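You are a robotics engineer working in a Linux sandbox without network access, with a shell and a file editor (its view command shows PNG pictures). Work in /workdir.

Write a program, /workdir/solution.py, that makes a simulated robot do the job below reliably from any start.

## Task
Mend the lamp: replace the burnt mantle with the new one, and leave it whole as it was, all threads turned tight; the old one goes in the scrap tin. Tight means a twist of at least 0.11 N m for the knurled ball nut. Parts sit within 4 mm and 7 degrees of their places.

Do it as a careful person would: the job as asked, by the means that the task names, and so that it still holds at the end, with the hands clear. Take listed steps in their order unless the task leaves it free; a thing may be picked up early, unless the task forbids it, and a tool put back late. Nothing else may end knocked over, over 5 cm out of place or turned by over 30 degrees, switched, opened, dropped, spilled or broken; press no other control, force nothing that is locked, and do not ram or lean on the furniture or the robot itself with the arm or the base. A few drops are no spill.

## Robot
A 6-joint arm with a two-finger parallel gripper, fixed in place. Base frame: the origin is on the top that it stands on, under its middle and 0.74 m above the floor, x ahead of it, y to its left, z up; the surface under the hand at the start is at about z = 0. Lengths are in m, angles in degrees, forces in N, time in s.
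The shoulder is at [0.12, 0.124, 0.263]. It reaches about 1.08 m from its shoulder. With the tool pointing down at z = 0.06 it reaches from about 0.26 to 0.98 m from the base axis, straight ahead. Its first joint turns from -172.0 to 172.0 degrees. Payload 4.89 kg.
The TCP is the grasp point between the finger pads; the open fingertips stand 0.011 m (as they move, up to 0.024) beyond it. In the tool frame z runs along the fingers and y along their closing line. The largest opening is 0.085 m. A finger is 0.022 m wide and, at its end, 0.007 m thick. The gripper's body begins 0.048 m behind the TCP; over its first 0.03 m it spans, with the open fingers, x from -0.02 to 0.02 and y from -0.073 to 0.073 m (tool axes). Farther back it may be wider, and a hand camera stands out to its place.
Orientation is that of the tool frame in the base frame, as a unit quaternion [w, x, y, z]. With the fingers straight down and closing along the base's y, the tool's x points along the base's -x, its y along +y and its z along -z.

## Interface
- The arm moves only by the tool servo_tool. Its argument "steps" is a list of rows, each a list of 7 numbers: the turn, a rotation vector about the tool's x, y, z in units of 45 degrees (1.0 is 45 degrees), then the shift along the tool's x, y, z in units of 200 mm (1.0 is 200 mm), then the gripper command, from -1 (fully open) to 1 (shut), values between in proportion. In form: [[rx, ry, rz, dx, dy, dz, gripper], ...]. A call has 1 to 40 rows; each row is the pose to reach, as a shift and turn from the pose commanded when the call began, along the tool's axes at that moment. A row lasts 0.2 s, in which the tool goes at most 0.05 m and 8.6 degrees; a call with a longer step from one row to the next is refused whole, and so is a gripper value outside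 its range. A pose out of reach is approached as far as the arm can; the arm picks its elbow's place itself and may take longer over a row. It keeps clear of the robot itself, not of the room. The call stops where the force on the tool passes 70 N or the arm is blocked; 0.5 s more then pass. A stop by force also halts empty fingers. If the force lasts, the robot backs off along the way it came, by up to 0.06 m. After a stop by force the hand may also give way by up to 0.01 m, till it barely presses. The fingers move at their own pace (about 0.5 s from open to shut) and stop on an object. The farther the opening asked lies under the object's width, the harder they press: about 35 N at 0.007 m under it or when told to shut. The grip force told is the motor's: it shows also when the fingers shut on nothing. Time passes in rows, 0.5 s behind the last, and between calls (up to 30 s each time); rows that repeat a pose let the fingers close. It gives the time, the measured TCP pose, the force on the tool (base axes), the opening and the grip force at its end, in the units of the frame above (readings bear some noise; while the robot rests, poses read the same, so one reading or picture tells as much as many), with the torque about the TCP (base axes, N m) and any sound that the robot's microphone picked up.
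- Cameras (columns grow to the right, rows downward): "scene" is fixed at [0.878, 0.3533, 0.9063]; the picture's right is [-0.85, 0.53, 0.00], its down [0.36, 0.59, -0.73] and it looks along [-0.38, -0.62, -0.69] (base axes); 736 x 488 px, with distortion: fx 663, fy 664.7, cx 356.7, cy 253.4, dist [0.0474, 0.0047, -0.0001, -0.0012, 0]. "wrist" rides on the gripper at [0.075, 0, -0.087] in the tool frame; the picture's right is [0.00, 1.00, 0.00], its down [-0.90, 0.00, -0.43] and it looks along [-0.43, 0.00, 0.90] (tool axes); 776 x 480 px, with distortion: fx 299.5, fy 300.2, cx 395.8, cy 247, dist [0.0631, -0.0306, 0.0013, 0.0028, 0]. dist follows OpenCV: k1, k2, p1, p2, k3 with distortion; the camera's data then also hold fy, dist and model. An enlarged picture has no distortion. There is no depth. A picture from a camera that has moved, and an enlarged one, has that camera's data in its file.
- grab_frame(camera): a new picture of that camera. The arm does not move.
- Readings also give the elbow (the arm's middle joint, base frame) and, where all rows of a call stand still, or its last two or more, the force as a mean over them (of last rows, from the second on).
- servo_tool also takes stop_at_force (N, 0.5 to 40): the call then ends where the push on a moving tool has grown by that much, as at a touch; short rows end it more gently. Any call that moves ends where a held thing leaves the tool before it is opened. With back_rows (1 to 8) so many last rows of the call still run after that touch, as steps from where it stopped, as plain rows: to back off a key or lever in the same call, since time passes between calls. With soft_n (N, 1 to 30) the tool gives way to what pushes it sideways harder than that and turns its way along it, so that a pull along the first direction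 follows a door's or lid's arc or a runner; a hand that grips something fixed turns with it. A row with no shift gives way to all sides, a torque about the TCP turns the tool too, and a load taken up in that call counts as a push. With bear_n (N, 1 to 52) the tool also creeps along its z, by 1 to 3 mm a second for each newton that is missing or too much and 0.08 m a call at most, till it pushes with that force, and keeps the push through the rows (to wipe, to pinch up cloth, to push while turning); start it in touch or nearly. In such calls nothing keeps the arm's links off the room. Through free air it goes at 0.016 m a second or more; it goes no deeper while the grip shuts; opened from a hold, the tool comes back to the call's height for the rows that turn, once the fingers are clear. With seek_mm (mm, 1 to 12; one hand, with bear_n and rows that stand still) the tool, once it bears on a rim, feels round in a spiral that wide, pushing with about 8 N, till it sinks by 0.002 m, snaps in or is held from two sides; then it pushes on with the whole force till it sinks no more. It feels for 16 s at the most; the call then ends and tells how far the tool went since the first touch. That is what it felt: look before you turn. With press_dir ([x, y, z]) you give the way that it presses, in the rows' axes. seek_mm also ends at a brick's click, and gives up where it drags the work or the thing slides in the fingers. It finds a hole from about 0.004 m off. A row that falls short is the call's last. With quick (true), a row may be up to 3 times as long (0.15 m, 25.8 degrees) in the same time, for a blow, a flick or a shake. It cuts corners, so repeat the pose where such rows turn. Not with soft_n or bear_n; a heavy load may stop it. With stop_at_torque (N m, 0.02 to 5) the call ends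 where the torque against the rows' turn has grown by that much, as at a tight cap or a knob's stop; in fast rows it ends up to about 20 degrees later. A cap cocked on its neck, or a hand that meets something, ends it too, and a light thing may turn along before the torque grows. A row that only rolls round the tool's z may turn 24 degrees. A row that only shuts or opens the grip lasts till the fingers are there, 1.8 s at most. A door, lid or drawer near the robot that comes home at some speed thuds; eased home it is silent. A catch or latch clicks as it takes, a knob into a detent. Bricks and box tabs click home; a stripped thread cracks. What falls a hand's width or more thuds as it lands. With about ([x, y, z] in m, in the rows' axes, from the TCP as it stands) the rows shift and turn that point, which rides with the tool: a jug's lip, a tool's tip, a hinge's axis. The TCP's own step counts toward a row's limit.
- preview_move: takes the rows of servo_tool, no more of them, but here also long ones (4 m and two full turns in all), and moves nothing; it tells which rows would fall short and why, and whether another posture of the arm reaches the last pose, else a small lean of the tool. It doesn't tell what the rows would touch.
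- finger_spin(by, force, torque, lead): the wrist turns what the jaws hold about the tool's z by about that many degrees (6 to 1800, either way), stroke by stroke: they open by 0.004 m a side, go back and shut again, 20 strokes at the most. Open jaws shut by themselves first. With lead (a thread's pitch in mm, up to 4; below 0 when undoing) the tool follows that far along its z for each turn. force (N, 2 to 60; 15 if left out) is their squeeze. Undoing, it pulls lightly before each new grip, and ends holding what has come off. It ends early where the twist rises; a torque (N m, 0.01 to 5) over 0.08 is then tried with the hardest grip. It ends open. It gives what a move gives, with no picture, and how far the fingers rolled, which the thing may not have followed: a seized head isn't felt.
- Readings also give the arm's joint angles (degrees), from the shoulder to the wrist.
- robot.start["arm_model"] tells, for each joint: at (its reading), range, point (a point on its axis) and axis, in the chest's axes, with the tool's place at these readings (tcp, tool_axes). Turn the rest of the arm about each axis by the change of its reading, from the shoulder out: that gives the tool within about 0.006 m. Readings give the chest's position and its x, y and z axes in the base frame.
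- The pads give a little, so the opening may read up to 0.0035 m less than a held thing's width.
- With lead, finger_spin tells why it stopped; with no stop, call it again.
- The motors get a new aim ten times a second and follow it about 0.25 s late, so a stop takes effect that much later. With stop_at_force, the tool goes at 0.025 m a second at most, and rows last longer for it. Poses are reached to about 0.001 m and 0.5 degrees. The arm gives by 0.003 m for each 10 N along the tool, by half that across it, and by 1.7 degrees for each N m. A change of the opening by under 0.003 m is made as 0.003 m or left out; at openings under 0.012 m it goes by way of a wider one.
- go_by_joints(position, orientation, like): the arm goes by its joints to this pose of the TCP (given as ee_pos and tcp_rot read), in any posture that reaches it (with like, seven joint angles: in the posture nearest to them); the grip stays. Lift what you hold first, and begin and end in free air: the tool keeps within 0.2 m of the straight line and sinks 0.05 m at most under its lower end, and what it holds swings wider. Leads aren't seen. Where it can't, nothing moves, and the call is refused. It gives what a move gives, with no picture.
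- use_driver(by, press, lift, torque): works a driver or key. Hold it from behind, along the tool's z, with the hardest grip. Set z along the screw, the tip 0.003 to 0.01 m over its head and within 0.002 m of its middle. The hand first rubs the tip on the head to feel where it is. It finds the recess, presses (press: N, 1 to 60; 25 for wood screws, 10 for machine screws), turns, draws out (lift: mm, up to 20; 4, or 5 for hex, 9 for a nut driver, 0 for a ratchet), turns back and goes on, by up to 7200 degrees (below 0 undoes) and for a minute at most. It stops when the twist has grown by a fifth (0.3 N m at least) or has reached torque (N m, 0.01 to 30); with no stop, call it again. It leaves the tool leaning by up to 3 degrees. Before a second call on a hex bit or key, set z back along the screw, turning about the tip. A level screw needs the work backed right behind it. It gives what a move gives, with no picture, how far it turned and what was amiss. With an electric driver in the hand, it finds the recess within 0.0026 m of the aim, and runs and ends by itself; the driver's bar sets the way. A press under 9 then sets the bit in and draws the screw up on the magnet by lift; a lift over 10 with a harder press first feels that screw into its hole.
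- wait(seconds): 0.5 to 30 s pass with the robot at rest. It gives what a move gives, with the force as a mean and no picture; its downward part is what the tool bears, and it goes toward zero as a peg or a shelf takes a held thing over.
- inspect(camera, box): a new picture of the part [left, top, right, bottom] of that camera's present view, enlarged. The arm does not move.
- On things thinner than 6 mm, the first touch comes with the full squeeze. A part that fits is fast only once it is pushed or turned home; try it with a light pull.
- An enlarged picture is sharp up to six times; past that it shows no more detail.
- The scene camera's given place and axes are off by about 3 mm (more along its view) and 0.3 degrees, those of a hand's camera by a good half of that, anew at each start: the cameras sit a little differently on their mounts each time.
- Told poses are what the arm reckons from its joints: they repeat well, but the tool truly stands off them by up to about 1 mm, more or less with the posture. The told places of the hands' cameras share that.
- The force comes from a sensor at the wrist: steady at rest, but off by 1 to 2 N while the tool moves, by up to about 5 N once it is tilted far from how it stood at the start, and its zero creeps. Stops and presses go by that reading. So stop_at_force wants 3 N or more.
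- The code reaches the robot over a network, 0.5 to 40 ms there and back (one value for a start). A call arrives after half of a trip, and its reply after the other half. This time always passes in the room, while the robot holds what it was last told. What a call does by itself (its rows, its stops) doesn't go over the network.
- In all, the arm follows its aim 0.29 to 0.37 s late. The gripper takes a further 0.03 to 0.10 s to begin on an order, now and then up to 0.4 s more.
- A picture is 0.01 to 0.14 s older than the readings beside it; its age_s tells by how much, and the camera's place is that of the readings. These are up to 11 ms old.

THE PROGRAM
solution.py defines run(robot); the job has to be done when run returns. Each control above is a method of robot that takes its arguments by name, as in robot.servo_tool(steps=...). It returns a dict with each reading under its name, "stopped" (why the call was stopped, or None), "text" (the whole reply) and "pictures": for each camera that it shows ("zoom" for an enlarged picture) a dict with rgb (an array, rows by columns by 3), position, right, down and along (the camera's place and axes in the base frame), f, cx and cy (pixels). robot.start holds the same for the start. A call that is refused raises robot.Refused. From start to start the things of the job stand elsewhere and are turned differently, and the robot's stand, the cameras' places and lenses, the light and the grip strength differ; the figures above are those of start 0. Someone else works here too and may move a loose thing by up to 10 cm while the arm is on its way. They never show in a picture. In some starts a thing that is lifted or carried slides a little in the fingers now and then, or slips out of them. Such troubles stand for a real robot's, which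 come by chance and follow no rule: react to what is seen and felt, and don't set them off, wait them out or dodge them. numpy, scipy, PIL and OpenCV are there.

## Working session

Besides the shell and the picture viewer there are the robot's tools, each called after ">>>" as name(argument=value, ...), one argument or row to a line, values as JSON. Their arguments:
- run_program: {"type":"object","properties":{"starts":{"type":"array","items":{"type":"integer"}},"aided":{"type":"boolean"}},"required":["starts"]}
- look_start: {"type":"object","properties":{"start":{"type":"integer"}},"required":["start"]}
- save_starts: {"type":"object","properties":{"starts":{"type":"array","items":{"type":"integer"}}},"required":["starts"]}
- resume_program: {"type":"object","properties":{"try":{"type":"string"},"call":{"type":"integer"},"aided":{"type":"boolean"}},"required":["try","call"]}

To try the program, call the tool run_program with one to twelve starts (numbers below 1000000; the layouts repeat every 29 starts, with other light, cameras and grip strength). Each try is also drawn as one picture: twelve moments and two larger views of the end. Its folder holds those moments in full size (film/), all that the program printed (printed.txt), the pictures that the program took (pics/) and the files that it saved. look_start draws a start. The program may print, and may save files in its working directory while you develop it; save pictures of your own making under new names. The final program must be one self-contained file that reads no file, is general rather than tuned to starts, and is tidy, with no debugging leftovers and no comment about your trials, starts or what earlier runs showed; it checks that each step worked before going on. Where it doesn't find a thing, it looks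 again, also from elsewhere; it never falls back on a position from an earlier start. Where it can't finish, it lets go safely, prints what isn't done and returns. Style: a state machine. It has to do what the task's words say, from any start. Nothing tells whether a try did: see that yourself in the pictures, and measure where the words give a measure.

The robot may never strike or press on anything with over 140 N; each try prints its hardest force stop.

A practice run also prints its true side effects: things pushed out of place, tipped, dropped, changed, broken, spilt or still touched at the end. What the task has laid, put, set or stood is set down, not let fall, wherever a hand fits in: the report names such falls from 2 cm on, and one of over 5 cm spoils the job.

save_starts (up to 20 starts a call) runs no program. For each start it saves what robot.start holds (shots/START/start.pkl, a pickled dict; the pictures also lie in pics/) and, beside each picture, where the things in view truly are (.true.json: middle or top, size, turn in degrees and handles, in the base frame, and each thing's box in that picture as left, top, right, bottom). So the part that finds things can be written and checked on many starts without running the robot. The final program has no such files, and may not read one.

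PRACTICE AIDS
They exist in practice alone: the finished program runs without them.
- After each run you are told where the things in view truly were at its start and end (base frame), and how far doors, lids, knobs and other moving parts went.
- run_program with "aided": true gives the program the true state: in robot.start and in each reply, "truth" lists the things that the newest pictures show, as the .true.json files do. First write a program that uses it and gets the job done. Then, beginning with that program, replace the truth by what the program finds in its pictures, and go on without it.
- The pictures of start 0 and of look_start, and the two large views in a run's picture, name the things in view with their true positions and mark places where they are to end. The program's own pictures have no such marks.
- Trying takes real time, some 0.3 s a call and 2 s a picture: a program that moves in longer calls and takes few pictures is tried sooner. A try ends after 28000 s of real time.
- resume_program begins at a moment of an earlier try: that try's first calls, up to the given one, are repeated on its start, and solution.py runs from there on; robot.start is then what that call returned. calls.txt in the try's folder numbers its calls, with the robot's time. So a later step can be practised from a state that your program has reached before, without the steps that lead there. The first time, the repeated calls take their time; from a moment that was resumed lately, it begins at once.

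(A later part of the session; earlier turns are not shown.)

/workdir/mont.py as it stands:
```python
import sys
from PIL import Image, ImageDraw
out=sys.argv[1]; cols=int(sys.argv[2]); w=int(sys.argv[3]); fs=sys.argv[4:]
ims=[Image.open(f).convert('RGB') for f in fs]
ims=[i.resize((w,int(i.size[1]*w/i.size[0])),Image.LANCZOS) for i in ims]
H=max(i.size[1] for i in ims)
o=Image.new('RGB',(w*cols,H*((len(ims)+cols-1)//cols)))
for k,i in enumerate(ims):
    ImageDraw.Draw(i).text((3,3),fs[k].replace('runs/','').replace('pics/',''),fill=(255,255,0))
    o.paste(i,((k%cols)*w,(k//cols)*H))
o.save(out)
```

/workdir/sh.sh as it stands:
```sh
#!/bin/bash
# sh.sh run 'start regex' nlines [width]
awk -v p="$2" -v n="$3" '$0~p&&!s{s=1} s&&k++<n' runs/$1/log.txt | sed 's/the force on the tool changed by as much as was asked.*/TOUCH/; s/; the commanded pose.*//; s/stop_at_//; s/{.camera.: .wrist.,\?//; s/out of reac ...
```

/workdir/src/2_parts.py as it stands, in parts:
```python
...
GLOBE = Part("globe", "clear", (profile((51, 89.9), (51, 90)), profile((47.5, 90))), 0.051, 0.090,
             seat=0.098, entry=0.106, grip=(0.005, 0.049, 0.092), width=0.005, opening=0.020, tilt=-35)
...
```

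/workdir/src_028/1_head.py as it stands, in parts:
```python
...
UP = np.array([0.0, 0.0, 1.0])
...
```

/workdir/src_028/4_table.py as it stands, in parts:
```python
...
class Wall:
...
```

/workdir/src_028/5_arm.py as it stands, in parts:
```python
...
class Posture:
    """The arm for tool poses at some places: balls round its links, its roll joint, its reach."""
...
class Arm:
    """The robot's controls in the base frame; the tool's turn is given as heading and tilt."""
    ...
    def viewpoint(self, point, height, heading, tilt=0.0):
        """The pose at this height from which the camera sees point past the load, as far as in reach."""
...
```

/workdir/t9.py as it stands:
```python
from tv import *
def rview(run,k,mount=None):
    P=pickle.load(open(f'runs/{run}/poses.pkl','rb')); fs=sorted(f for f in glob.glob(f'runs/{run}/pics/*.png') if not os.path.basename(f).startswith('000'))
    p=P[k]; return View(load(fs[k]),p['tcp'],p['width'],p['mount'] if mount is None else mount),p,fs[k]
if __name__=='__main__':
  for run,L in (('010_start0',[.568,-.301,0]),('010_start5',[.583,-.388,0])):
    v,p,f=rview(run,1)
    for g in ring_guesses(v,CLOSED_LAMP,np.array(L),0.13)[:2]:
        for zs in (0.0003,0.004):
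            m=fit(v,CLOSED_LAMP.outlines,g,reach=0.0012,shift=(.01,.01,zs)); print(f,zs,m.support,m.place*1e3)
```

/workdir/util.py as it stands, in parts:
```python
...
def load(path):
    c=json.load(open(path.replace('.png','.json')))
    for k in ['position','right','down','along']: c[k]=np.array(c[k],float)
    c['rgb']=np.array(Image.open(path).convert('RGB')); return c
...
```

```bash
cd /workdir && sed -n '340,470p' runs/029_start101/log.txt | cut -c1-260; grep -n "mount" runs/029_start101/log.txt
```

```text
== pick globe call 214 t 449.5 wall 666
 stance globe -179 turned -344.3727707456785 room 0.069
   #216 t 451.7 n 6  [483.9, -35.6, 309.6] j6 147.8 F [0.1, 0.9, 0.4] Tz -0.1 w 0.0201 0.1
   #217 t 461.2 n 16 {'stop_at_force': 6} [483.1, -34.3, 91.9] j6 148.5 F [0.4, 0.1, 0.1] Tz -0.02 w 0.0201 0.1
   #218 t 462.2 n 2  [484.5, -35.3, 91.8] j6 148.6 F [0.1, 0.3, -0.3] Tz -0.04 w 0.0201 0.0
   #219 t 463.4 n 2  [484.3, -35.3, 92.0] j6 148.6 F [0.6, 0.2, -0.3] Tz -0.05 w 0.0061 39.6
   #220 t 465.0 n 5 {'stop_at_force': 8} [483.8, -35.7, 102.5] j6 148.3 F [1.2, 0.8, -1.5] Tz -0.11 w 0.0061 39.4
   #221 t 467.8 n 11  [483.9, -34.7, 386.5] j6 148.5 F [0.4, 0.0, -1.6] Tz -0.05 w 0.0061 39.9
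== seat globe call 221 t 467.8 wall 680
 stance globe 166 turned -165.86371989818718 room 0.070
   #223 t 470.8 n 14  [219.8, -315.1, 387.6] j6 75.5 F [0.4, 1.0, -1.5] Tz -0.12 w 0.0061 40.0 out of reach, approached as far as the arm can: row 11 (row 11: the arm would meet the robot's body; short by 0.006 m and 0.0 degrees)
   #224 t 471.9 n 3  [258.5, -283.1, 387.0] j6 81.0 F [0.6, 0.6, -1.1] Tz -0.06 w 0.0061 40.0
!!  Setback("the arm would meet the robot's body")
== recover globe call 224 t 471.9 wall 685
== park globe call 224 t 471.9 wall 685
 parking globe [487.0, 15.7, 0.0] 140 room 0.070
   #225 t 475.7 n 15  [346.6, -220.1, 386.4] j6 11.6 F [0.9, -1.0, -1.9] Tz 0.06 w 0.0061 39.5
   #226 t 479.3 n 15  [413.7, -130.6, 387.2] j6 -48.1 F [0.2, -0.5, -0.8] Tz 0.02 w 0.0061 39.8
   #227 t 482.9 n 15  [452.7, -19.2, 387.1] j6 -158.3 F [0.4, 0.2, -1.0] Tz -0.01 w 0.0061 40.0
   #228 t 494.6 n 20 {'stop_at_force': 6} [452.5, -17.6, 116.5] j6 -158.0 F [0.3, 1.1, -0.5] Tz -0.07 w 0.0061 39.9
   #229 t 495.6 n 2  [453.0, -19.0, 117.2] j6 -158.2 F [1.0, 0.7, -0.9] Tz -0.1 w 0.0061 39.7
   #230 t 499.1 n 18 {'stop_at_force': 3} [452.2, -19.5, 92.5] j6 -158.4 F [2.5, 0.7, 1.9] Tz -0.1 w 0.0061 39.4 stopped in row 15: the force on the tool changed by as much as was asked; the commanded pose now lies on the row's line, as far along as the tool g
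   #231 t 500.3 n 2  [452.1, -19.5, 92.4] j6 -158.4 F [0.4, 1.3, 0.9] Tz -0.09 w 0.0201 0.0
   #232 t 501.7 n 4  [452.2, -18.9, 162.3] j6 -158.3 F [0.4, 0.9, 0.5] Tz -0.08 w 0.0201 0.1
   #233 t 503.6 n 6  [451.9, -19.0, 309.7] j6 -158.3 F [0.6, 0.7, -0.4] Tz -0.08 w 0.0201 0.1
   #234 t 505.4 n 6  [508.0, -1.9, 460.8] j6 -158.2 F [0.0, 0.0, -0.6] Tz 0.01 w 0.0201 0.1
   #235 t 506.4 n 2  [506.8, -0.9, 459.4] j6 -158.2 F [0.0, 0.2, -0.6] Tz 0.01 w 0.0201 0.0
  #236 grab_frame {'camera': 'wrist'} wall 732
  match globe [(0.62, 1.0), (0.62, 1.0), (0.53, 1.0), (0.53, 1.0), (0.61, 1.0), (0.61, 1.0), (0.62, 1.0), (0.62, 1.0)]
== locate globe call 236 t 506.4 wall 732
   #237 t 508.7 n 7  [550.9, -163.3, 310.7] j6 -159.1 F [0.4, 0.3, -0.3] Tz 0.01 w 0.0201 0.0
   #238 t 509.7 n 2  [550.4, -162.6, 309.5] j6 -158.7 F [0.1, 0.8, -0.2] Tz 0.01 w 0.0201 0.1
  #239 inspect {'camera': 'wrist', 'box': [221, 45, 570, 261]} wall 738
  match lamp [(0.16, 0.0)]
  match lamp [(0.23, 0.0), (0.36, 0.0), (0.22, 0.0), (0.23, 0.0), (0.23, 0.0), (0.2, 0.0), (0.24, 0.0), (0.22, 0.0)]
  match lamp [(0.99, 1.0)]
  match lamp [(0.99, 1.0), (0.37, 1.0), (0.47, 1.0), (0.44, 1.0), (0.39, 1.0), (0.45, 1.0), (0.37, 1.0), (0.5, 1.0)]
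 lamp True [566.8, -184.4, 0.0] None
 stance globe 141 turned -25.27421731920606 room 0.070
   #241 t 512.1 n 7  [476.6, 24.2, 310.8] j6 -156.1 F [0.4, -0.7, -0.5] Tz -0.01 w 0.0201 0.0
   #242 t 513.1 n 2  [477.1, 23.1, 309.8] j6 -156.2 F [0.4, -0.1, -0.4] Tz 0.0 w 0.0201 0.1
  #243 inspect {'camera': 'wrist', 'box': [244, 64, 544, 250]} wall 744
  match globe [(0.99, 1.0), (0.37, 1.0), (0.39, 1.0), (0.35, 1.0)]
 recognise globe guess [487.0, 15.7, 0.0] -> [487.4, 14.6, 0.0] None None
 on table globe [487.4, 14.6, 0.0] None
== pick globe call 243 t 513.1 wall 744
 stance globe 141 turned -25.27421731920606 room 0.070
   #245 t 515.1 n 6  [452.4, -18.8, 309.8] j6 -158.3 F [0.8, 1.6, 0.5] Tz -0.15 w 0.0201 0.1
   #246 t 524.6 n 16 {'stop_at_force': 6} [453.4, -20.6, 92.2] j6 -158.6 F [0.4, 1.0, 0.8] Tz -0.07 w 0.0201 0.1
   #247 t 525.6 n 2  [453.4, -20.6, 92.2] j6 -158.6 F [0.6, 0.9, 0.5] Tz -0.08 w 0.0201 0.0
   #248 t 526.9 n 2  [452.3, -20.0, 92.3] j6 -158.5 F [2.7, 0.9, 8.8] Tz 0.02 w 0.0061 39.9
   #249 t 527.5 n 5 {'stop_at_force': 8} [451.9, -19.8, 92.3] j6 -158.5 F [1.7, 1.1, 1.4] Tz -0.08 w 0.0061 40.3 stopped in row 1: the force on the tool changed by as much as was asked; the commanded pose now lies on the row's line, as far along as the tool go
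   #250 t 528.5 n 2 {'stop_at_force': 8} [453.1, -20.3, 92.5] j6 -158.6 F [-1.0, 2.3, 3.6] Tz -0.09 w 0.0061 39.8
   #251 t 529.7 n 2  [452.8, -20.2, 92.3] j6 -158.6 F [0.5, 0.7, 0.0] Tz -0.06 w 0.0201 0.1
   #252 t 531.1 n 4  [452.9, -20.6, 162.4] j6 -158.6 F [0.1, 0.9, -0.1] Tz -0.06 w 0.0201 0.1
!!  Setback('it sticks')
== recover globe call 252 t 531.1 wall 762
   #253 t 533.0 n 6  [453.6, -20.7, 309.9] j6 -158.7 F [0.7, 0.2, -0.6] Tz -0.06 w 0.0201 0.0
== locate globe call 253 t 533.0 wall 764
   #254 t 534.8 n 6  [549.7, -163.0, 310.3] j6 -158.7 F [0.2, -0.2, -0.4] Tz 0.01 w 0.0201 0.0
   #255 t 535.8 n 2  [551.8, -162.1, 310.3] j6 -159.1 F [0.4, -0.1, -0.4] Tz 0.02 w 0.0201 0.0
  #256 inspect {'camera': 'wrist', 'box': [222, 46, 570, 261]} wall 769
  match lamp [(0.18, 0.0)]
  match lamp [(0.23, 0.0), (0.33, 0.0), (0.24, 0.0), (0.26, 0.0), (0.26, 0.0), (0.3, 0.0), (0.22, 0.0), (0.26, 0.0)]
  match lamp [(0.99, 1.0)]
  match lamp [(0.99, 1.0), (0.5, 1.0), (0.38, 1.0), (0.44, 1.0), (0.53, 1.0), (0.43, 1.0), (0.39, 1.0), (0.43, 1.0)]
 lamp True [567.1, -184.6, 0.0] None
 stance globe 141 turned -25.282184262707517 room 0.070
   #258 t 538.1 n 7  [476.7, 23.5, 309.5] j6 -155.9 F [0.7, -0.8, -0.6] Tz 0.0 w 0.0201 0.0
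   #259 t 539.1 n 2  [477.9, 22.7, 309.4] j6 -156.0 F [0.5, -0.1, -0.7] Tz -0.02 w 0.0201 0.0
  #260 inspect {'camera': 'wrist', 'box': [246, 65, 545, 251]} wall 775
  match globe [(0.99, 1.0), (0.35, 1.0), (0.37, 1.0), (0.35, 1.0)]
 recognise globe guess [487.4, 14.6, 0.0] -> [487.8, 13.5, 0.0] None None
 on table globe [487.8, 13.5, 0.0] None
== pick globe call 260 t 539.1 wall 775
 stance globe 141 turned -25.282184262707517 room 0.070
   #262 t 541.0 n 6  [453.0, -20.9, 310.0] j6 -159.2 F [0.6, 0.9, 1.2] Tz -0.09 w 0.0201 0.1
   #263 t 550.5 n 16 {'stop_at_force': 6} [452.7, -21.6, 92.1] j6 -158.6 F [0.7, 0.6, 1.5] Tz -0.06 w 0.0201 0.1
   #264 t 551.5 n 2  [453.7, -21.0, 92.0] j6 -158.5 F [0.8, 0.3, 0.8] Tz -0.07 w 0.0201 0.1
   #265 t 553.0 n 2  [453.8, -21.1, 92.1] j6 -158.5 F [0.4, 0.6, 0.5] Tz -0.07 w 0.0 32.9
   #266 t 554.2 n 2  [453.8, -21.1, 92.2] j6 -158.5 F [0.6, 0.0, 1.1] Tz -0.04 w 0.0201 0.1
!!  Setback('the jaws did not close on the globe')
== recover globe call 266 t 554.2 wall 788
   #267 t 556.6 n 9  [452.3, -20.6, 309.6] j6 -158.5 F [0.7, 0.7, -0.6] Tz -0.1 w 0.0201 0.0
== locate globe call 267 t 556.6 wall 789
   #268 t 558.4 n 6  [550.7, -162.2, 310.0] j6 -159.0 F [-0.3, 0.3, -0.7] Tz -0.01 w 0.0201 0.1
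   #269 t 559.4 n 2  [552.1, -162.7, 310.1] j6 -159.0 F [0.7, -0.1, -0.8] Tz 0.0 w 0.0201 0.0
  #270 inspect {'camera': 'wrist', 'box': [223, 49, 570, 263]} wall 796
  match lamp [(0.15, 0.0)]
  match lamp [(0.31, 0.0), (0.19, 0.0), (0.38, 0.0), (0.22, 0.0), (0.23, 0.0), (0.33, 0.0), (0.24, 0.0), (0.23, 0.0)]
  match lamp [(0.99, 1.0)]
  match lamp [(0.99, 1.0), (0.47, 1.0), (0.38, 1.0), (0.4, 1.0), (0.48, 1.0), (0.52, 1.0), (0.42, 1.0), (0.49, 1.0)]
 lamp True [566.9, -184.6, 0.0] None
 stance globe 141 turned -25.282184262707517 room 0.070
   #272 t 561.7 n 7  [477.9, 22.4, 310.5] j6 -155.6 F [0.2, -0.2, -0.7] Tz 0.0 w 0.0201 0.0
   #273 t 562.7 n 2  [478.0, 22.1, 310.6] j6 -156.1 F [0.6, -0.5, -0.3] Tz 0.01 w 0.0201 0.1
  #274 inspect {'camera': 'wrist', 'box': [245, 63, 545, 249]} wall 804
  match globe [(0.14, 1.0), (0.13, 1.0), (0.13, 1.0), (0.12, 1.0)]
  match globe [(0.14, 1.0), (0.13, 1.0), (0.13, 1.0), (0.12, 1.0)]
 recognise globe guess [487.8, 13.5, 0.0] -> None None None
   #275 t 564.4 n 5  [507.7, -3.0, 460.1] j6 -159.0 F [0.3, -0.2, -1.0] Tz 0.01 w 0.0201 0.0
   #276 t 565.5 n 2  [507.7, -3.1, 459.2] j6 -158.1 F [0.4, -0.1, -1.0] Tz -0.01 w 0.0201 0.0
  #277 grab_frame {'camera': 'wrist'} wall 814
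  #278 inspect {'camera': 'wrist', 'box': [315, 83, 539, 221]} wall 821
  match globe [(0.94, 1.0), (0.4, 1.0), (0.38, 1.0), (0.41, 1.0)]
 recognise globe guess [476.8, -44.5, 0.0] -> [477.6, -44.2, 0.0] None None
 stance globe 126 turned -25.282184262707517 room 0.070
   #280 t 568.3 n 5  [470.0, -33.3, 310.2] j6 -149.1 F [0.8, 0.1, -0.2] Tz 0.01 w 0.0201 0.1
   #281 t 569.3 n 2  [470.0, -33.2, 310.3] j6 -149.1 F [0.7, 0.0, 0.1] Tz 0.01 w 0.0201 0.0
  #282 inspect {'camera': 'wrist', 'box': [246, 64, 546, 249]} wall 828
  match globe [(0.98, 1.0), (0.36, 1.0), (0.33, 1.0), (0.34, 1.0)]
 recognise globe guess [477.6, -44.2, 0.0] -> [477.5, -43.4, 0.0] None None
 on table globe [477.5, -43.4, 0.0] None
== pick globe call 282 t 569.3 wall 829
 stance globe 126 turned -25.282184262707517 room 0.070
   #284 t 571.4 n 6  [434.9, -68.8, 309.8] j6 -149.4 F [0.5, 1.5, 0.4] Tz -0.08 w 0.0201 0.1
   #285 t 580.9 n 16 {'stop_at_force': 6} [434.3, -68.9, 92.3] j6 -149.3 F [0.3, 1.3, 0.6] Tz -0.05 w 0.0201 0.0
   #286 t 581.9 n 2  [435.1, -67.7, 92.3] j6 -149.0 F [0.5, 0.4, 0.7] Tz -0.04 w 0.0201 0.2
   #287 t 583.1 n 2  [435.1, -67.5, 92.5] j6 -148.3 F [-0.1, 1.4, 0.8] Tz -0.06 w 0.0054 38.7
   #288 t 584.8 n 5 {'stop_at_force': 8} [435.0, -68.4, 101.8] j6 -148.6 F [0.5, 0.8, -1.6] Tz -0.07 w 0.0054 39.2
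   #289 t 587.6 n 11  [433.2, -67.8, 388.1] j6 -148.7 F [0.2, 1.0, -1.3] Tz -0.06 w 0.0054 39.3
== seat globe call 289 t 587.6 wall 846
 stance globe 151 turned -150.86371989818718 room 0.070
   #291 t 591.3 n 15  [366.4, -194.9, 387.1] j6 -46.7 F [0.7, 0.2, -1.5] Tz 0.07 w 0.0054 39.0
   #292 t 594.9 n 15  [261.9, -283.6, 388.2] j6 9.0 F [1.3, -0.8, -2.4] Tz 0.09 w 0.0054 39.1
   #293 t 596.9 n 14  [202.6, -308.6, 387.5] j6 33.8 F [1.2, 0.0, -1.9] Tz 0.0 w 0.0054 39.4 out of reach, approached as far as the arm can: row 7 (row 7: the arm would meet the robot's body; short by 0.004 m and 3.0 degrees)
   #294 t 598.1 n 3  [221.4, -302.0, 387.9] j6 25.8 F [-0.2, 0.0, -1.7] Tz -0.04 w 0.0054 39.2
!!  Setback("the arm would meet the robot's body")
== recover globe call 294 t 598.1 wall 859
== park globe call 294 t 598.1 wall 859
 parking globe [467.0, -584.3, 0.0] -129 room 0.070
28: mount [0.1, 1.0, -3.2] [-0.08, 0.06, -0.51] lamp [567.0, -184.3, 0.0] None Wall(azimuth=np.float64(45.0), distance=np.float64(0.673676758653688)) {'new mantle': [539.5, -560.1, 0.0], 'scrap tin': [411.2, -253.0, 0.0]}
```

```bash
cd /workdir && cat t10.py | head -20; cat src/4_table.py | sed -n 1,140p
```

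```text
from t9 import *
exec(''.join(open(f).read() for f in sorted(glob.glob('/workdir/src/[5-9]_*.py'))))
def job_of(run,L,upto=4):
    s=int(run.split('start')[1]); d=pickle.load(open(f'shots/{s%29}/start.pkl','rb'))
    class R: start=d
    j=Job(R); P=pickle.load(open(f'runs/{run}/poses.pkl','rb'))
    j.views=[View(load(f'runs/{run}/pics/000_scene.png')),View(load(f'runs/{run}/pics/000_wrist.png'),d['ee_pos'],d['width'])]
    for k in range(len(P)):
        v,p,f=rview(run,k,P[-1]['mount'])
        if 'wrist' in f and (k<upto): j.views.append(v)
    j.lamp=np.array(L); j.table=Table(j.lamp)
    for v in j.views: j.table.add(v)
    return j
if __name__=='__main__':
  ims=[]
  for run,L,f in (('010_start1',[.504,-.370,0],[.2,-.254,0]),('010_start12',[.606,-.187,0],[.611,-.308,0])):
    j=job_of(run,L,100); f=np.array(f); j.places[NEW]=f; j.places[TIN]=j.search(TIN); ob=j.obstacles((NEW,))
    for h in range(-180,180,30):
        p=Posture(NEW.grip_place(f,h),h,12); dd,ii=ob.query(p.centres[0]); g=dd-p.radii; k=np.argmin(g)
        print(run,h,p.sound,'%.3f'%g[k],'ball',k,p.centres[0,k],'obst',ob.data[ii[k]])
@dataclass(frozen=True)
class Wall:
    azimuth: float = 0.0
    distance: float = 9.0

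    def gap(self, points):
        return self.distance - points @ bearing(self.azimuth)


class Table:
    """What the views show of the table round the lamp: its bare top and what stands on it."""

    CELL = 0.01
    LEVELS = UP * np.arange(0.02, 0.29, 0.03)[:, None]

    def __init__(self, lamp):
        self.lamp = lamp
        self.cells = grid_round(lamp, 0.7, self.CELL)
        self.seen, self.wood, self.top, self.taken = np.zeros((4, *self.cells.shape[:2]), bool)
        self.air = np.zeros((*self.seen.shape, len(self.LEVELS)), bool)

    def add(self, view):
        wood = ndimage.binary_opening(view.colours.wood, np.ones((5, 5)))
        pixels = view.project(self.cells)
        seen = view.sees(pixels)
        self.seen |= seen
        self.wood |= seen & view.pick(wood, pixels)
        self.top |= seen & view.pick(self.top_in(view, wood), pixels)
        self.taken[seen] = ~view.pick(wood, pixels)[seen]
        pixels = view.project(self.cells[..., None, :] + self.LEVELS)
        self.air |= view.sees(pixels) & view.pick(wood, pixels)

    def top_in(self, view, wood):
        """The wood that joins the lamp's surroundings with no edge between, unlike the floor."""
        shade = cv2.GaussianBlur(np.log(view.colours.light), (0, 0), 1.0)
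        plain = wood & (np.hypot(*np.gradient(shade)) < 0.02)
        regions, _ = ndimage.label(ndimage.binary_opening(plain, np.ones((9, 9))))
        pixels = view.project(self.lamp + RING * 0.15)
        votes = np.bincount(view.pick(regions, pixels)[view.sees(pixels)], minlength=1)
        votes[0] = 0
        return np.isin(regions, np.flatnonzero(votes >= 6))

    def wall(self):
        """The wall behind the table: a long and near edge of the wood past which no more wood shows."""
        wood, other = self.cells[self.wood], self.cells[self.seen & ~self.wood]
        best, wall = 0, Wall()
        for azimuth in np.arange(-180, 180, 2.5):
            edge = Wall(azimuth, np.percentile(wood @ bearing(azimuth), 99.7))
            length = min((edge.gap(wood) < 0.03).sum(), (np.abs(edge.gap(other) + 0.025) < 0.025).sum())
            score = (length - 60) / max(edge.gap(self.lamp), 0.1) ** 2
            if score > best and edge.distance > 0.3:
                best, wall = score, edge
        return wall

    def forbid(self, place):
        self.top &= apart(self.cells, place) > 0.03

    def is_amid(self, place, radius):
        """Whether the table's top shows round this place."""
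        ring = np.abs(apart(self.cells, place) - radius) < self.CELL
        return ring.any() and self.top[ring].mean() > 0.4

    def room(self):
        """For each cell, the distance to the table's edge or the nearest thing, of old or of late."""
        top = ndimage.binary_closing(self.top, np.ones((2, 2)))
        return tuple(ndimage.distance_transform_edt(free) * self.CELL for free in (top, top & ~self.taken))

    def clutter(self, known, wall):
        """Points that may lie in tall things other than the known ones (pairs of foot and radius)."""
        covered = self.seen & ~self.wood & (wall.gap(self.cells) > 0)
        for foot, radius in known:
            covered &= apart(self.cells, foot) > radius + 0.04
        covered = ndimage.binary_opening(covered, np.ones((4, 4)))
        near = ndimage.binary_dilation(covered, iterations=2)
        return (self.cells[..., None, :] + self.LEVELS)[near[..., None] & ~self.air]
```

```bash
cd /workdir && grep -n "body" runs/029_start1*/log.txt | grep -v "029_start101" | cut -c1-330; grep -n "^#\?19[4-7]\b" runs/029_start101/calls.txt | cut -c1-400; sed -n 192,198p runs/029_start101/calls.txt | cut -c1-300
```

```text
runs/029_start105/log.txt:233:  #150 preview would fall short: row 2 (row 2: the arm would meet the robot's body; short by 0.017 m and 0.0 degrees; no clear posture 
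runs/029_start105/log.txt:244:  #157 preview would fall short: row 2 (row 2: the arm would meet the robot's body; short by 0.029 m and 0.0 degrees; no clear posture 
runs/029_start108/log.txt:179:   #114 t 255.9 n 10  [233.1, 392.5, 387.0] j6 -131.3 F [-0.6, 0.3, -1.5] Tz -0.02 w 0.006 39.3 out of reach, approached as far as the arm can: row 8 (row 8: the arm would meet the robot's body; short by 0.007 m and 0.0 degrees)
runs/029_start108/log.txt:181:!!  Setback("the arm would meet the robot's body")
194:194 411.4 s servo_tool
195:195 411.4 s preview_move
196:196 414.9 s servo_tool
197:197 416.1 s servo_tool
192 407.0 s servo_tool
193 408.6 s servo_tool
194 411.4 s servo_tool
195 411.4 s preview_move
196 414.9 s servo_tool
197 416.1 s servo_tool
198 419.0 s servo_tool
```

```bash
cd /workdir && cat > t31.py <<'E'
from t10 import *
d=pickle.load(open('shots/14/start.pkl','rb'))
class R: start=d
a=Arm(R); a.wall=Wall(45.,0.6737); L=np.array([.567,-.184,0])
class H: part=GLOBE; offset=np.array([0.05,-0.049,0.078])
a.hold=H
print(a.travel_height)
np.set_printoptions(precision=3,suppress=True,linewidth=200)
for h in (166,151):
  print(a.viewpoint(L+UP*0.14,a.travel_height,h,-35))
  p=np.array([0.62,-0.2,0.387])
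  for _ in range(4):
    P=Posture(p,h,-35,a.wall); print(p,P.relief,P.wall_gap,P.cramp,P.roll,P.sound); p=p+P.relief[0]
E
OMP_NUM_THREADS=1 timeout 100 python t31.py; sed -n 170,184p runs/029_start108/log.txt | cut -c1-250
```

```text
0.3876498785752037
(array([ 0.136, -0.318,  0.388]), np.float64(166.0), -35)
[ 0.62  -0.2    0.387] [[0. 0. 0.]] [0.329] [0.] [159.589] [ True]
[ 0.62  -0.2    0.387] [[0. 0. 0.]] [0.329] [0.] [159.589] [ True]
[ 0.62  -0.2    0.387] [[0. 0. 0.]] [0.329] [0.] [159.589] [ True]
[ 0.62  -0.2    0.387] [[0. 0. 0.]] [0.329] [0.] [159.589] [ True]
(array([ 0.144, -0.322,  0.388]), np.float64(165.03719414905032), -35)
[ 0.62  -0.2    0.387] [[0. 0. 0.]] [0.317] [0.] [176.034] [False]
[ 0.62  -0.2    0.387] [[0. 0. 0.]] [0.317] [0.] [176.034] [False]
[ 0.62  -0.2    0.387] [[0. 0. 0.]] [0.317] [0.] [176.034] [False]
[ 0.62  -0.2    0.387] [[0. 0. 0.]] [0.317] [0.] [176.034] [False]
   #107 t 238.9 n 2  [312.3, 702.2, 309.8] j6 -159.2 F [-0.1, -0.4, 0.0] Tz 0.01 w 0.02 0.2
   #108 t 241.0 n 7  [336.6, 670.3, 310.4] j6 -128.4 F [-0.6, 0.6, 0.0] Tz -0.07 w 0.02 0.0
   #109 t 246.7 n 10 {'stop_at_force': 6} [337.9, 670.6, 189.4] j6 -127.9 F [-1.0, -0.1, 0.2] Tz 0.01 w 0.02 0.1
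   #110 t 247.7 n 2  [336.6, 670.4, 190.2] j6 -128.3 F [-0.7, 0.6, 0.0] Tz -0.06 w 0.02 0.1
   #111 t 249.0 n 2  [336.6, 670.3, 190.2] j6 -128.3 F [-0.7, -0.1, 0.0] Tz -0.03 w 0.006 39.5
   #112 t 251.2 n 8 {'stop_at_force': 8} [336.1, 670.0, 208.8] j6 -128.3 F [-0.8, 0.2, -1.3] Tz -0.04 w 0.006 39.5
   #113 t 253.3 n 7  [336.7, 670.5, 386.7] j6 -128.3 F [-0.6, 0.2, -1.4] Tz -0.04 w 0.006 39.7
== park globe call 113 t 253.3 wall 377
 parking globe [213.9, 399.4, 0.0] -171 room 0.070
   #114 t 255.9 n 10  [233.1, 392.5, 387.0] j6 -131.3 F [-0.6, 0.3, -1.5] Tz -0.02 w 0.006 39.3 out of reach, approached as far as the arm can: row 8 (row 8: the arm would meet the robot's body; short by 0.007 m and 0.0 degrees)
   #115 t 257.1 n 3  [250.7, 439.0, 387.3] j6 -130.5 F [-0.5, 0.1, -1.3] Tz -0.02 w 0.006 39.4
!!  Setback("the arm would meet the robot's body")
== recover globe call 115 t 257.1 wall 381
== park globe call 115 t 257.1 wall 381
 parking globe [133.9, 579.4, 0.0] -171 room 0.069
```

```bash
cd /workdir && sed -n 228,250p runs/029_start105/log.txt | cut -c1-220; python mont.py /tmp/m.png 2 736 runs/029_start108/pics/000_scene.png runs/029_start105/pics/000_scene.png runs/029_start101/pics/000_scene.png runs/029_start109/pics/000_scene.png; for s in 108 105 101 109; do python -c "
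import json;d=json.load(open('runs/029_start$s/pics/000_scene.json'));print({k:d[k] for k in d if k in ('position','along')})"; done
```

```text
   #147 t 323.3 n 2 {'stop_at_force': 6} [831.3, -326.0, 97.2] j6 -89.6 F [0.5, 0.9, -0.3] Tz -0.06 w 0.0364 0.0
   #148 t 324.3 n 2  [830.7, -326.9, 96.5] j6 -89.5 F [1.2, 0.6, -0.2] Tz 0.01 w 0.0364 0.0
  #149 inspect {'camera': 'wrist', 'box': [46, 0, 745, 432]} wall 472
== next_order burnt mantle call 149 t 324.3 wall 472
== locate new mantle call 149 t 324.3 wall 472
  #150 preview would fall short: row 2 (row 2: the arm would meet the robot's body; short by 0.017 m and 0.0 degrees; no clear posture 
 stance new mantle 24 turned None room 0.050
   #152 t 327.1 n 9  [830.9, -326.4, 309.7] j6 -89.5 F [1.5, 0.4, -0.8] Tz -0.03 w 0.0364 0.0
   #153 t 330.9 n 15  [327.8, -184.9, 310.8] j6 -93.3 F [1.2, -0.1, -0.5] Tz -0.02 w 0.0364 0.0
   #154 t 339.4 n 14 {'stop_at_force': 6} [326.7, -182.3, 120.3] j6 -93.2 F [1.7, -0.9, 0.2] Tz 0.02 w 0.0364 0.0
   #155 t 340.4 n 2  [328.3, -183.7, 120.1] j6 -92.9 F [1.4, -0.8, -0.1] Tz 0.04 w 0.0364 0.1
  #156 inspect {'camera': 'wrist', 'box': [243, 57, 549, 246]} wall 482
  match new mantle [(0.93, 1.0)]
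 recognise new mantle guess [303.9, -193.8, 0.0] -> [301.1, -194.4, 0.0] None None
 on table new mantle [301.1, -194.4, 0.0] None
== pick new mantle call 156 t 340.4 wall 483
  #157 preview would fall short: row 2 (row 2: the arm would meet the robot's body; short by 0.029 m and 0.0 degrees; no clear posture 
 stance new mantle 24 turned None room 0.053
   #159 t 341.8 n 2  [300.8, -194.5, 120.3] j6 -99.5 F [1.6, 0.2, 0.4] Tz -0.01 w 0.0364 0.0
   #160 t 346.2 n 7 {'stop_at_force': 6} [300.8, -194.7, 33.7] j6 -99.4 F [1.4, 0.1, -0.3] Tz -0.02 w 0.0364 0.0
   #161 t 347.2 n 2  [300.8, -194.7, 33.6] j6 -99.5 F [1.8, 0.1, -0.4] Tz 0.0 w 0.0364 0.1
   #162 t 348.7 n 2  [301.4, -194.5, 34.1] j6 -98.9 F [1.3, 0.6, -0.6] Tz 0.0 w 0.0229 18.0
   #163 t 350.4 n 5 {'stop_at_force': 8} [301.4, -193.9, 44.1] j6 -98.9 F [1.4, 0.5, -0.8] Tz -0.03 w 0.0229 17.8
{'position': [0.2014, -0.4871, 0.4352], 'along': [0.0256, 0.9597, -0.2797]}
{'position': [1.0197, 0.5328, 0.8779], 'along': [-0.4841, -0.6355, -0.6015]}
{'position': [0.8775, -1.2211, 0.8328], 'along': [-0.2431, 0.762, -0.6003]}
{'position': [-0.1609, 0.1754, 0.7501], 'along': [0.5795, -0.513, -0.6332]}
```

View /tmp/m.png

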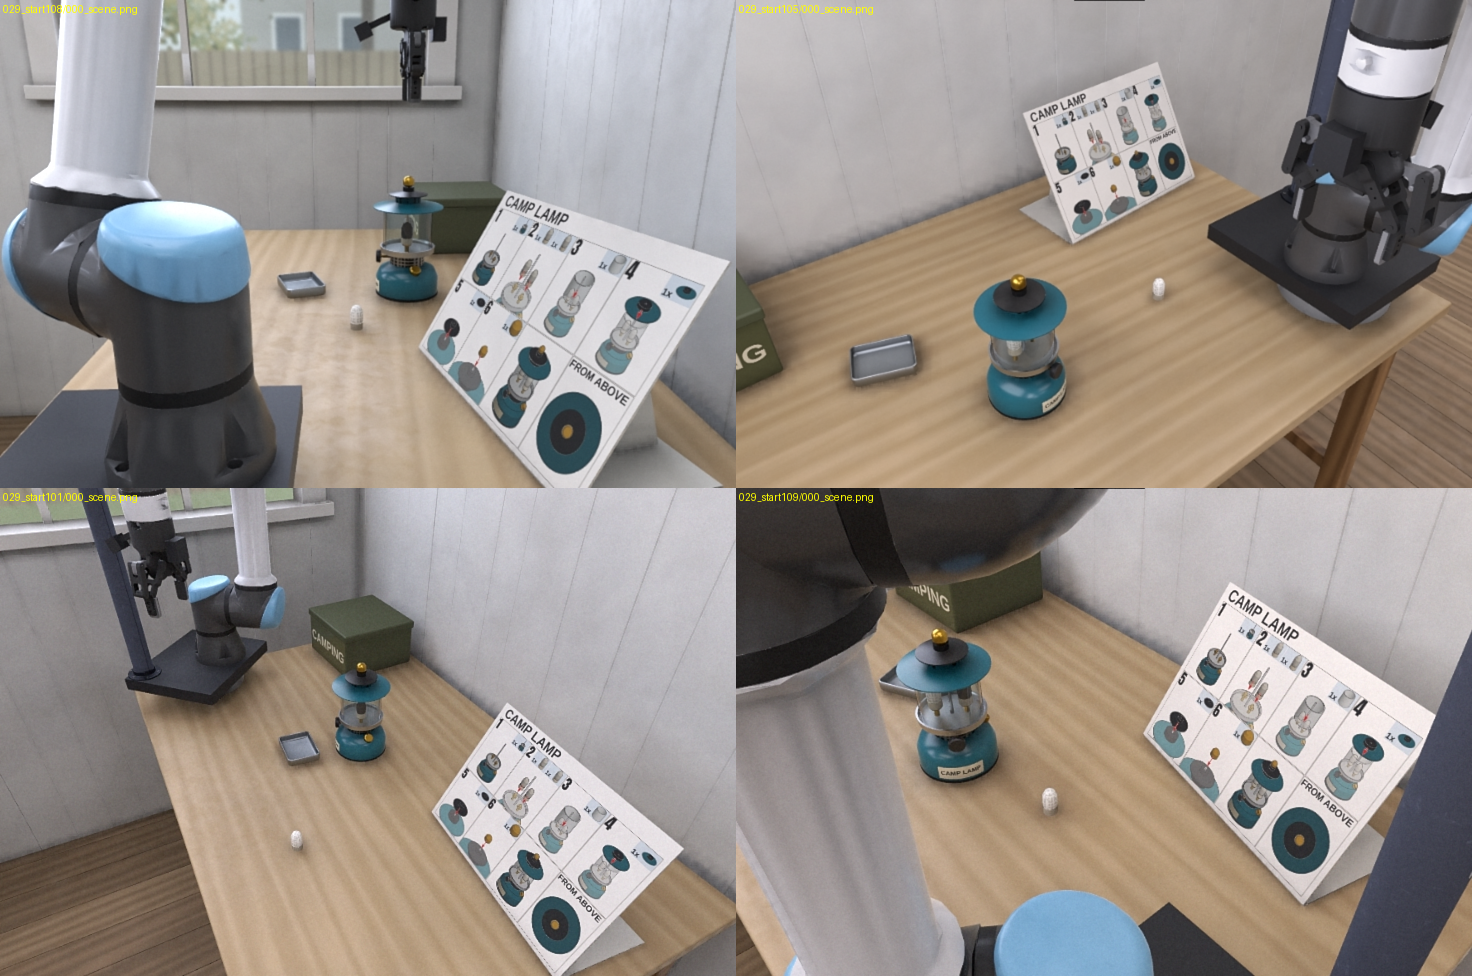

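```bash
cd /workdir && ./sh.sh 029_start109 '== locate rain' 75 210; ls runs/029_start109/pics | head -40
```

```text
== locate rain cover call 61 t 138.4 wall 285
   #62 t 140.8 n 7  [642.7, -188.9, 310.7] j6 -127.3 F [-0.3, 0.0, -0.5] Tz -0.01 w 0.0355 0.1
   #63 t 141.8 n 2  [643.7, -188.1, 310.1] j6 -127.6 F [-0.3, 0.4, -0.3] Tz -0.01 w 0.0355 0.1
  #64 inspect  'box': [182, 15, 608, 278]} wall 289
  match lamp [(1.0, 1.0)]
  match lamp [(1.0, 1.0), (0.1, 1.0), (0.12, 1.0), (0.13, 1.0), (0.12, 1.0), (0.11, 0.38), (1.0, 1.0), (0.12, 1.0)]
  match lamp [(0.17, 0.75)]
  match lamp [(0.17, 1.0), (0.11, 1.0), (0.17, 1.0), (0.18, 1.0), (0.14, 1.0), (0.14, 1.0), (0.19, 0.62), (0.15, 1.0)]
 lamp True [647.8, -224.0, 0.0] None
  match rain cover [(0.91, 1.0), (0.9, 1.0), (0.33, 1.0), (0.3, 1.0), (0.26, 1.0), (0.25, 0.75), (0.25, 0.62)]
 on lamp rain cover [647.9, -223.8, 213.9] None
== pick rain cover call 64 t 141.8 wall 290
 stance rain cover 97 turned 0.0 room 0.070
   #66 t 144.0 n 2  [643.7, -188.1, 310.0] j6 -127.6 F [0.2, 0.6, 0.0] Tz 0.0 w 0.0397 0.1
   #67 t 145.1 n 2  [647.7, -224.4, 310.2] j6 -130.4 F [0.0, 0.1, -0.1] Tz -0.01 w 0.0397 0.1
   #68 t 148.5 n 6 {'force': 6} [647.9, -223.3, 246.4] j6 -130.2 F [0.0, -0.1, -0.1] Tz 0.0 w 0.0397 0.0
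   #69 t 149.6 n 2  [647.9, -223.3, 246.5] j6 -130.2 F [0.0, 0.0, 0.2] Tz 0.0 w 0.0397 0.0
   #70 t 150.8 n 2  [647.9, -223.3, 246.5] j6 -130.4 F [0.2, 0.2, 0.8] Tz -0.01 w 0.0227 44.0
   #71 t 153.9 n 12 {'force': 8} [647.7, -223.4, 278.2] j6 -130.4 F [-0.1, 0.1, -0.8] Tz 0.0 w 0.0227 43.9
   #72 t 155.2 n 3  [647.5, -223.2, 327.9] j6 -130.4 F [-0.7, 0.0, -0.9] Tz -0.01 w 0.0227 43.6
== park rain cover call 72 t 155.2 wall 301
 parking rain cover [607.7, -4.3, 0.0] 67 room 0.070
   #73 t 157.5 n 7  [607.6, -4.0, 327.0] j6 -82.0 F [0.4, -0.3, -0.8] Tz -0.02 w 0.0 34.9 heard: thud stopped in row 7: the held thing left the tool
!!  Setback('it left the fingers')
== recover rain cover call 73 t 157.5 wall 303
   #74 t 158.9 n 2  [607.6, -3.9, 326.8] j6 -82.0 F [0.2, -0.1, -0.7] Tz -0.02 w 0.04 0.1
== locate rain cover call 74 t 158.9 wall 304
   #75 t 160.8 n 6  [662.0, -190.6, 309.7] j6 -97.2 F [0.3, 0.4, -0.9] Tz 0.0 w 0.04 0.0
   #76 t 161.9 n 2  [662.0, -190.2, 309.8] j6 -97.2 F [0.2, 0.3, -0.7] Tz 0.0 w 0.04 0.0
  #77 inspect  'box': [183, 14, 609, 278]} wall 309
  match lamp [(1.0, 1.0)]
  match lamp [(1.0, 1.0), (0.12, 1.0), (0.16, 1.0), (0.1, 1.0), (1.0, 1.0), (0.12, 1.0), (0.07, 1.0), (0.07, 1.0)]
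  match lamp [(0.14, 0.0)]
  match lamp [(0.25, 0.0), (0.14, 0.12), (0.13, 0.12), (0.14, 0.12), (0.2, 0.0), (0.19, 0.12), (0.2, 0.0), (0.23, 0.0)]
 lamp True [647.9, -223.9, 0.0] None
   #78 t 164.5 n 7  [597.3, -27.5, 460.2] j6 -84.6 F [0.3, 0.0, -0.5] Tz 0.0 w 0.04 0.0
   #79 t 165.6 n 2  [597.4, -29.4, 460.1] j6 -85.1 F [0.3, 0.3, -0.5] Tz 0.01 w 0.04 0.0
  #80 grab_frame } wall 314
  #81 inspect  'box': [289, 176, 445, 273]} wall 319
  match rain cover [(0.24, 1.0), (0.16, 1.0), (0.15, 1.0), (0.19, 1.0)]
 recognise rain cover guess [699.4, 81.4, 0.0] -> None None None
   #82 t 172.0 n 21  [609.7, 222.2, 459.0] j6 99.5 F [0.5, 0.1, -0.3] Tz -0.01 w 0.04 0.0
   #83 t 173.1 n 2  [608.9, 221.3, 460.2] j6 99.2 F [0.1, -0.1, -0.4] Tz -0.01 w 0.04 0.2
  #84 grab_frame } wall 327
  #85 inspect  'box': [366, 181, 521, 277]} wall 330
  match rain cover [(0.26, 1.0), (0.17, 1.0), (0.16, 1.0), (0.13, 1.0)]
 recognise rain cover guess [698.4, 73.4, 0.0] -> None None None
   #86 t 177.8 n 13  [651.6, -15.6, 459.2] j6 -17.9 F [0.0, -0.2, -0.8] Tz -0.02 w 0.04 0.0
   #87 t 180.9 n 12  [605.5, -230.7, 459.7] j6 -125.4 F [0.3, 0.1, -0.2] Tz -0.01 w 0.04 0.0
   #88 t 181.9 n 2  [606.3, -231.1, 459.5] j6 -125.9 F [0.1, 0.6, -0.7] Tz 0.0 w 0.04 0.1
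  #89 grab_frame } wall 338
   #90 t 187.3 n 18  [735.0, -116.6, 460.0] j6 22.0 F [-0.2, 0.0, -0.5] Tz -0.02 w 0.04 0.1
   #91 t 191.4 n 17  [830.4, 33.8, 459.7] j6 160.7 F [-0.2, 0.0, -0.3] Tz -0.01 w 0.04 0.0
   #92 t 192.5 n 2  [830.4, 33.7, 459.8] j6 160.6 F [-0.2, 0.4, -0.3] Tz 0.0 w 0.04 0.0
  #93 grab_frame } wall 350
  #94 inspect  'box': [279, 169, 438, 267]} wall 353
  match rain cover [(0.2, 1.0), (0.18, 1.0), (0.17, 1.0), (0.19, 0.75)]
 recognise rain cover guess [693.4, 75.4, 0.0] -> None None None
   #95 t 198.3 n 19  [412.9, 111.5, 459.4] j6 26.8 F [0.8, 0.1, -0.5] Tz 0.0 w 0.04 0.1
   #96 t 199.4 n 2  [411.5, 110.1, 460.3] j6 26.3 F [0.3, 0.2, -1.0] Tz 0.0 w 0.04 0.1
  #97 grab_frame } wall 363
 on table rain cover None None
   #98 t 204.2 n 14  [679.5, -243.4, 310.4] j6 -2.8 F [0.0, -0.2, -0.6] Tz -0.01 w 0.04 0.1
   #99 t 205.3 n 2  [679.4, -241.5, 310.4] j6 -2.9 F [0.5, 0.0, -0.6] Tz 0.0 w 0.04 0.0
  #100 inspect  'box': [181, 16, 605, 279]} wall 370
  match lamp [(1.0, 1.0)]
  match lamp [(1.0, 1.0), (0.12, 1.0), (0.15, 1.0), (0.15, 1.0), (0.15, 1.0), (0.17, 1.0), (0.09, 1.0), (0.12, 1.0)]
  match lamp [(0.1, 0.0)]
  match lamp [(0.21, 0.0), (0.22, 0.0), (0.23, 0.0), (0.24, 0.0), (0.23, 0.0), (0.3, 0.0), (0.2, 0.0), (0.26, 0.0)]
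 lamp True [648.0, -223.8, 0.0] None
  match rain cover [(0.07, 0.0), (0.07, 0.0), (0.06, 0.0), (0.1, 0.0), (0.08, 0.0), (0.14, 0.0), (0.13, 0.0)]
 on lamp rain cover None None
!!  Setback('it is nowhere to be seen')
== recover rain cover call 100 t 205.3 wall 371
== locate rain cover call 100 t 205.3 wall 371
000_scene.json
000_scene.png
000_wrist.json
000_wrist.png
004_wrist.json
004_wrist.png
007_zoom.json
007_zoom.png
012_zoom.json
012_zoom.png
016_wrist.json
016_wrist.png
020_zoom.json
020_zoom.png
080_wrist.json
080_wrist.png
084_zoom.json
084_zoom.png
099_zoom.json
099_zoom.png
102_wrist.json
102_wrist.png
103_zoom.json
103_zoom.png
107_wrist.json
107_wrist.png
108_zoom.json
108_zoom.png
113_wrist.json
113_wrist.png
118_wrist.json
118_wrist.png
119_zoom.json
119_zoom.png
123_wrist.json
123_wrist.png
126_zoom.json
126_zoom.png
129_zoom.json
129_zoom.png
```

View /workdir/runs/029_start109/film.png

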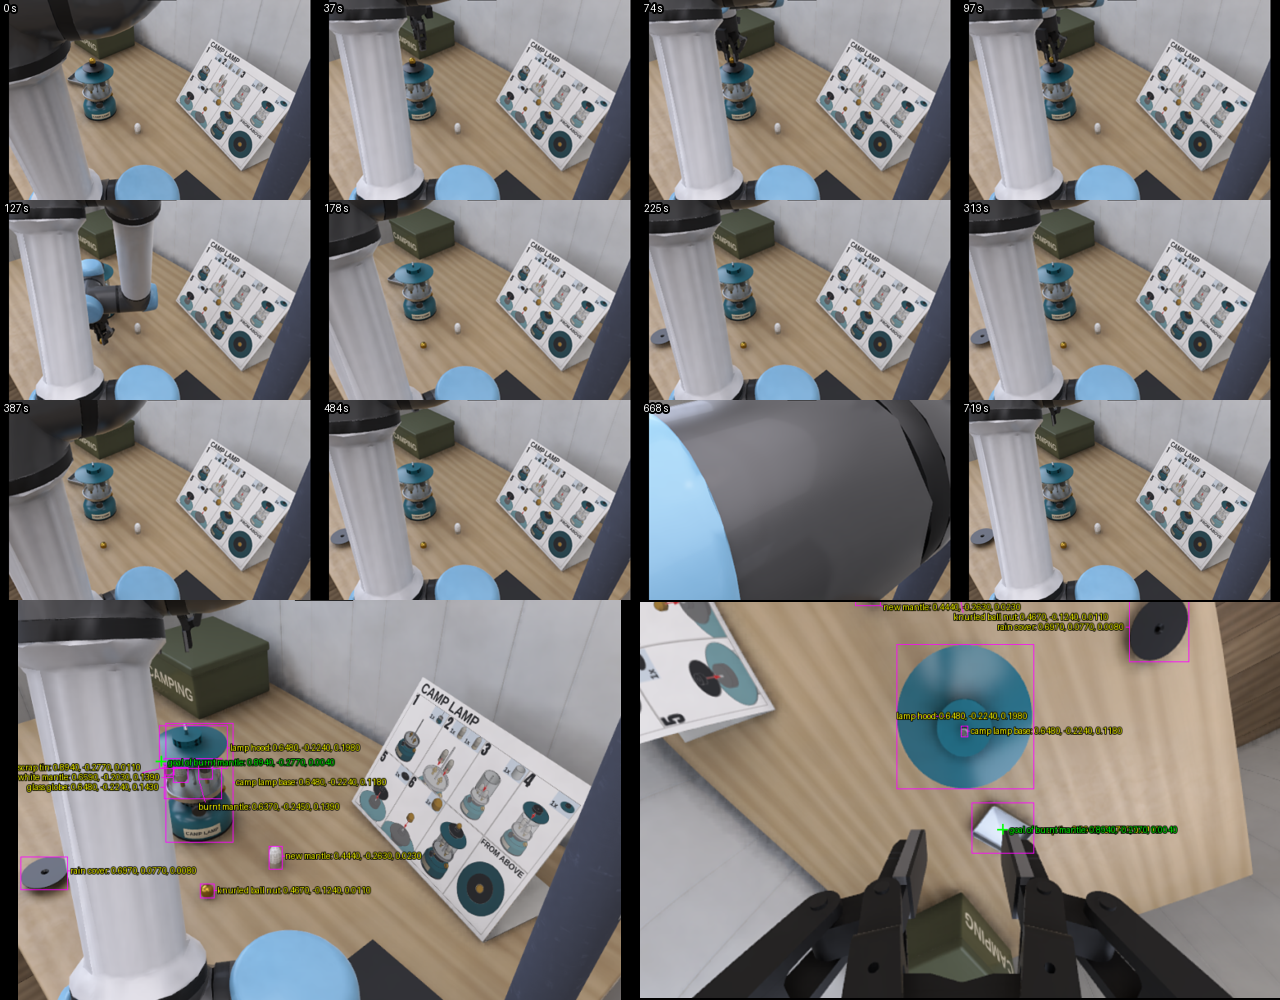

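```bash
cd /workdir && python pic.py 029_start109:81 029_start109:85 029_start109:94 029_start109:80 2>&1 | tail -3; cat pic.py; cat t30.py; sed -n '/^def spot/,$p' src/3_vision.py
```

```text
runs/029_start109/pics/108_zoom.png
runs/029_start109/pics/119_zoom.png
runs/029_start109/pics/102_wrist.png
import sys,pickle,glob,os
# pic.py run call... -> file names of the pictures taken at these calls
def pic(run,call):
    P=pickle.load(open(f'/workdir/runs/{run}/poses.pkl','rb')); fs=sorted((f for f in glob.glob(f'/workdir/runs/{run}/pics/*.png') if not os.path.basename(f).startswith('000')),key=lambda f:int(os.path.basename(f).split('_')[0]))
    k=[p['call'] for p in P].index(call); return fs[k],P[k]
if __name__=='__main__':
    for a in sys.argv[1:]:
        r,c=a.split(':'); print(pic(r,int(c))[0].replace('/workdir/',''))
from t10 import *
from pic import pic
P=pickle.load(open('/workdir/runs/017_start16/poses.pkl','rb'))
c=np.array([0.781,-0.370,0])
for k in (-6,-4,-2,-1):
    f,p=pic('017_start16',P[k]['call']); v=View(load(f),p['tcp'],p['width'],p['mount'])
    ms=standing(v,HOOD,c+[.01,0,0],.03)+lying(v,HOOD,c+[.01,0,0],.03); m=best_match(v,HOOD,ms)
    print([(round(x.support,2),round(x.lean)) for x in ms], m and (m.place*1e3,m.lean))
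    if m: lie=m
for w in Righting.ways(HOOD,lie)[:4]: print(w.pose, w.foot)
print({p.name:round(p.bite,4) for p in (NUT,COVER,HOOD,GLOBE,NEW)})
def spot(view, thing, centre, span, rough=False):
    """The place of an upright thing within span of centre, or None."""
    if isinstance(thing, Patch):
        return next(iter(guesses_for(view, thing, centre, span)), None)
    match = best_match(view, thing, standing(view, thing, centre, span, rough), 0.5 if rough else 0.6)
    return match and at_height(match.place, centre[2])


def lamp_likeness(view, places):
    """How well the colours of a whole lamp show at these places, from 0 to 1."""
    places, ring = places[..., None, :], RING[::6]
    hood = view.share("teal", places + ring * 0.062 + UP * 0.190)
    cover = view.share("grey", places + ring * 0.028 + UP * 0.219)
    nut = view.share("gold", places + ring[::2] * 0.006 + UP * 0.243)
    tank = view.share("teal", places + ring * 0.050 + UP * 0.030)
    beside = view.share("teal", places + ring * 0.100 + UP * 0.215)
    return (2 * hood + cover + nut + tank - beside) / 5


def calibrate(groups):
    """The camera's shift and turn on its mount, from groups of (view, match) of one standing thing."""
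    spread = np.array([0.002] * 3 + [np.radians(0.25)] * 3)

    def misses(values):
        mount, parts = values[:6] * spread, [values[:6]]
        for group, offset in zip(groups, values[6:].reshape(-1, 3)):
            foot = at_height(group[0][1].place, 0.0) + offset * [0.003, 0.003, 0.0004]
            parts.append(offset)
            for view, match in group:
                view.remount(mount)
                pixels = view.project(foot + match.points)
                parts.append(((pixels - match.edges) * match.normals).sum(axis=1))
        return np.concatenate(parts)

    solution = least_squares(misses, np.zeros(6 + 3 * len(groups)), loss="soft_l1", f_scale=2.0)
    misses(solution.x)
    return solution.x[:6] * spread
```

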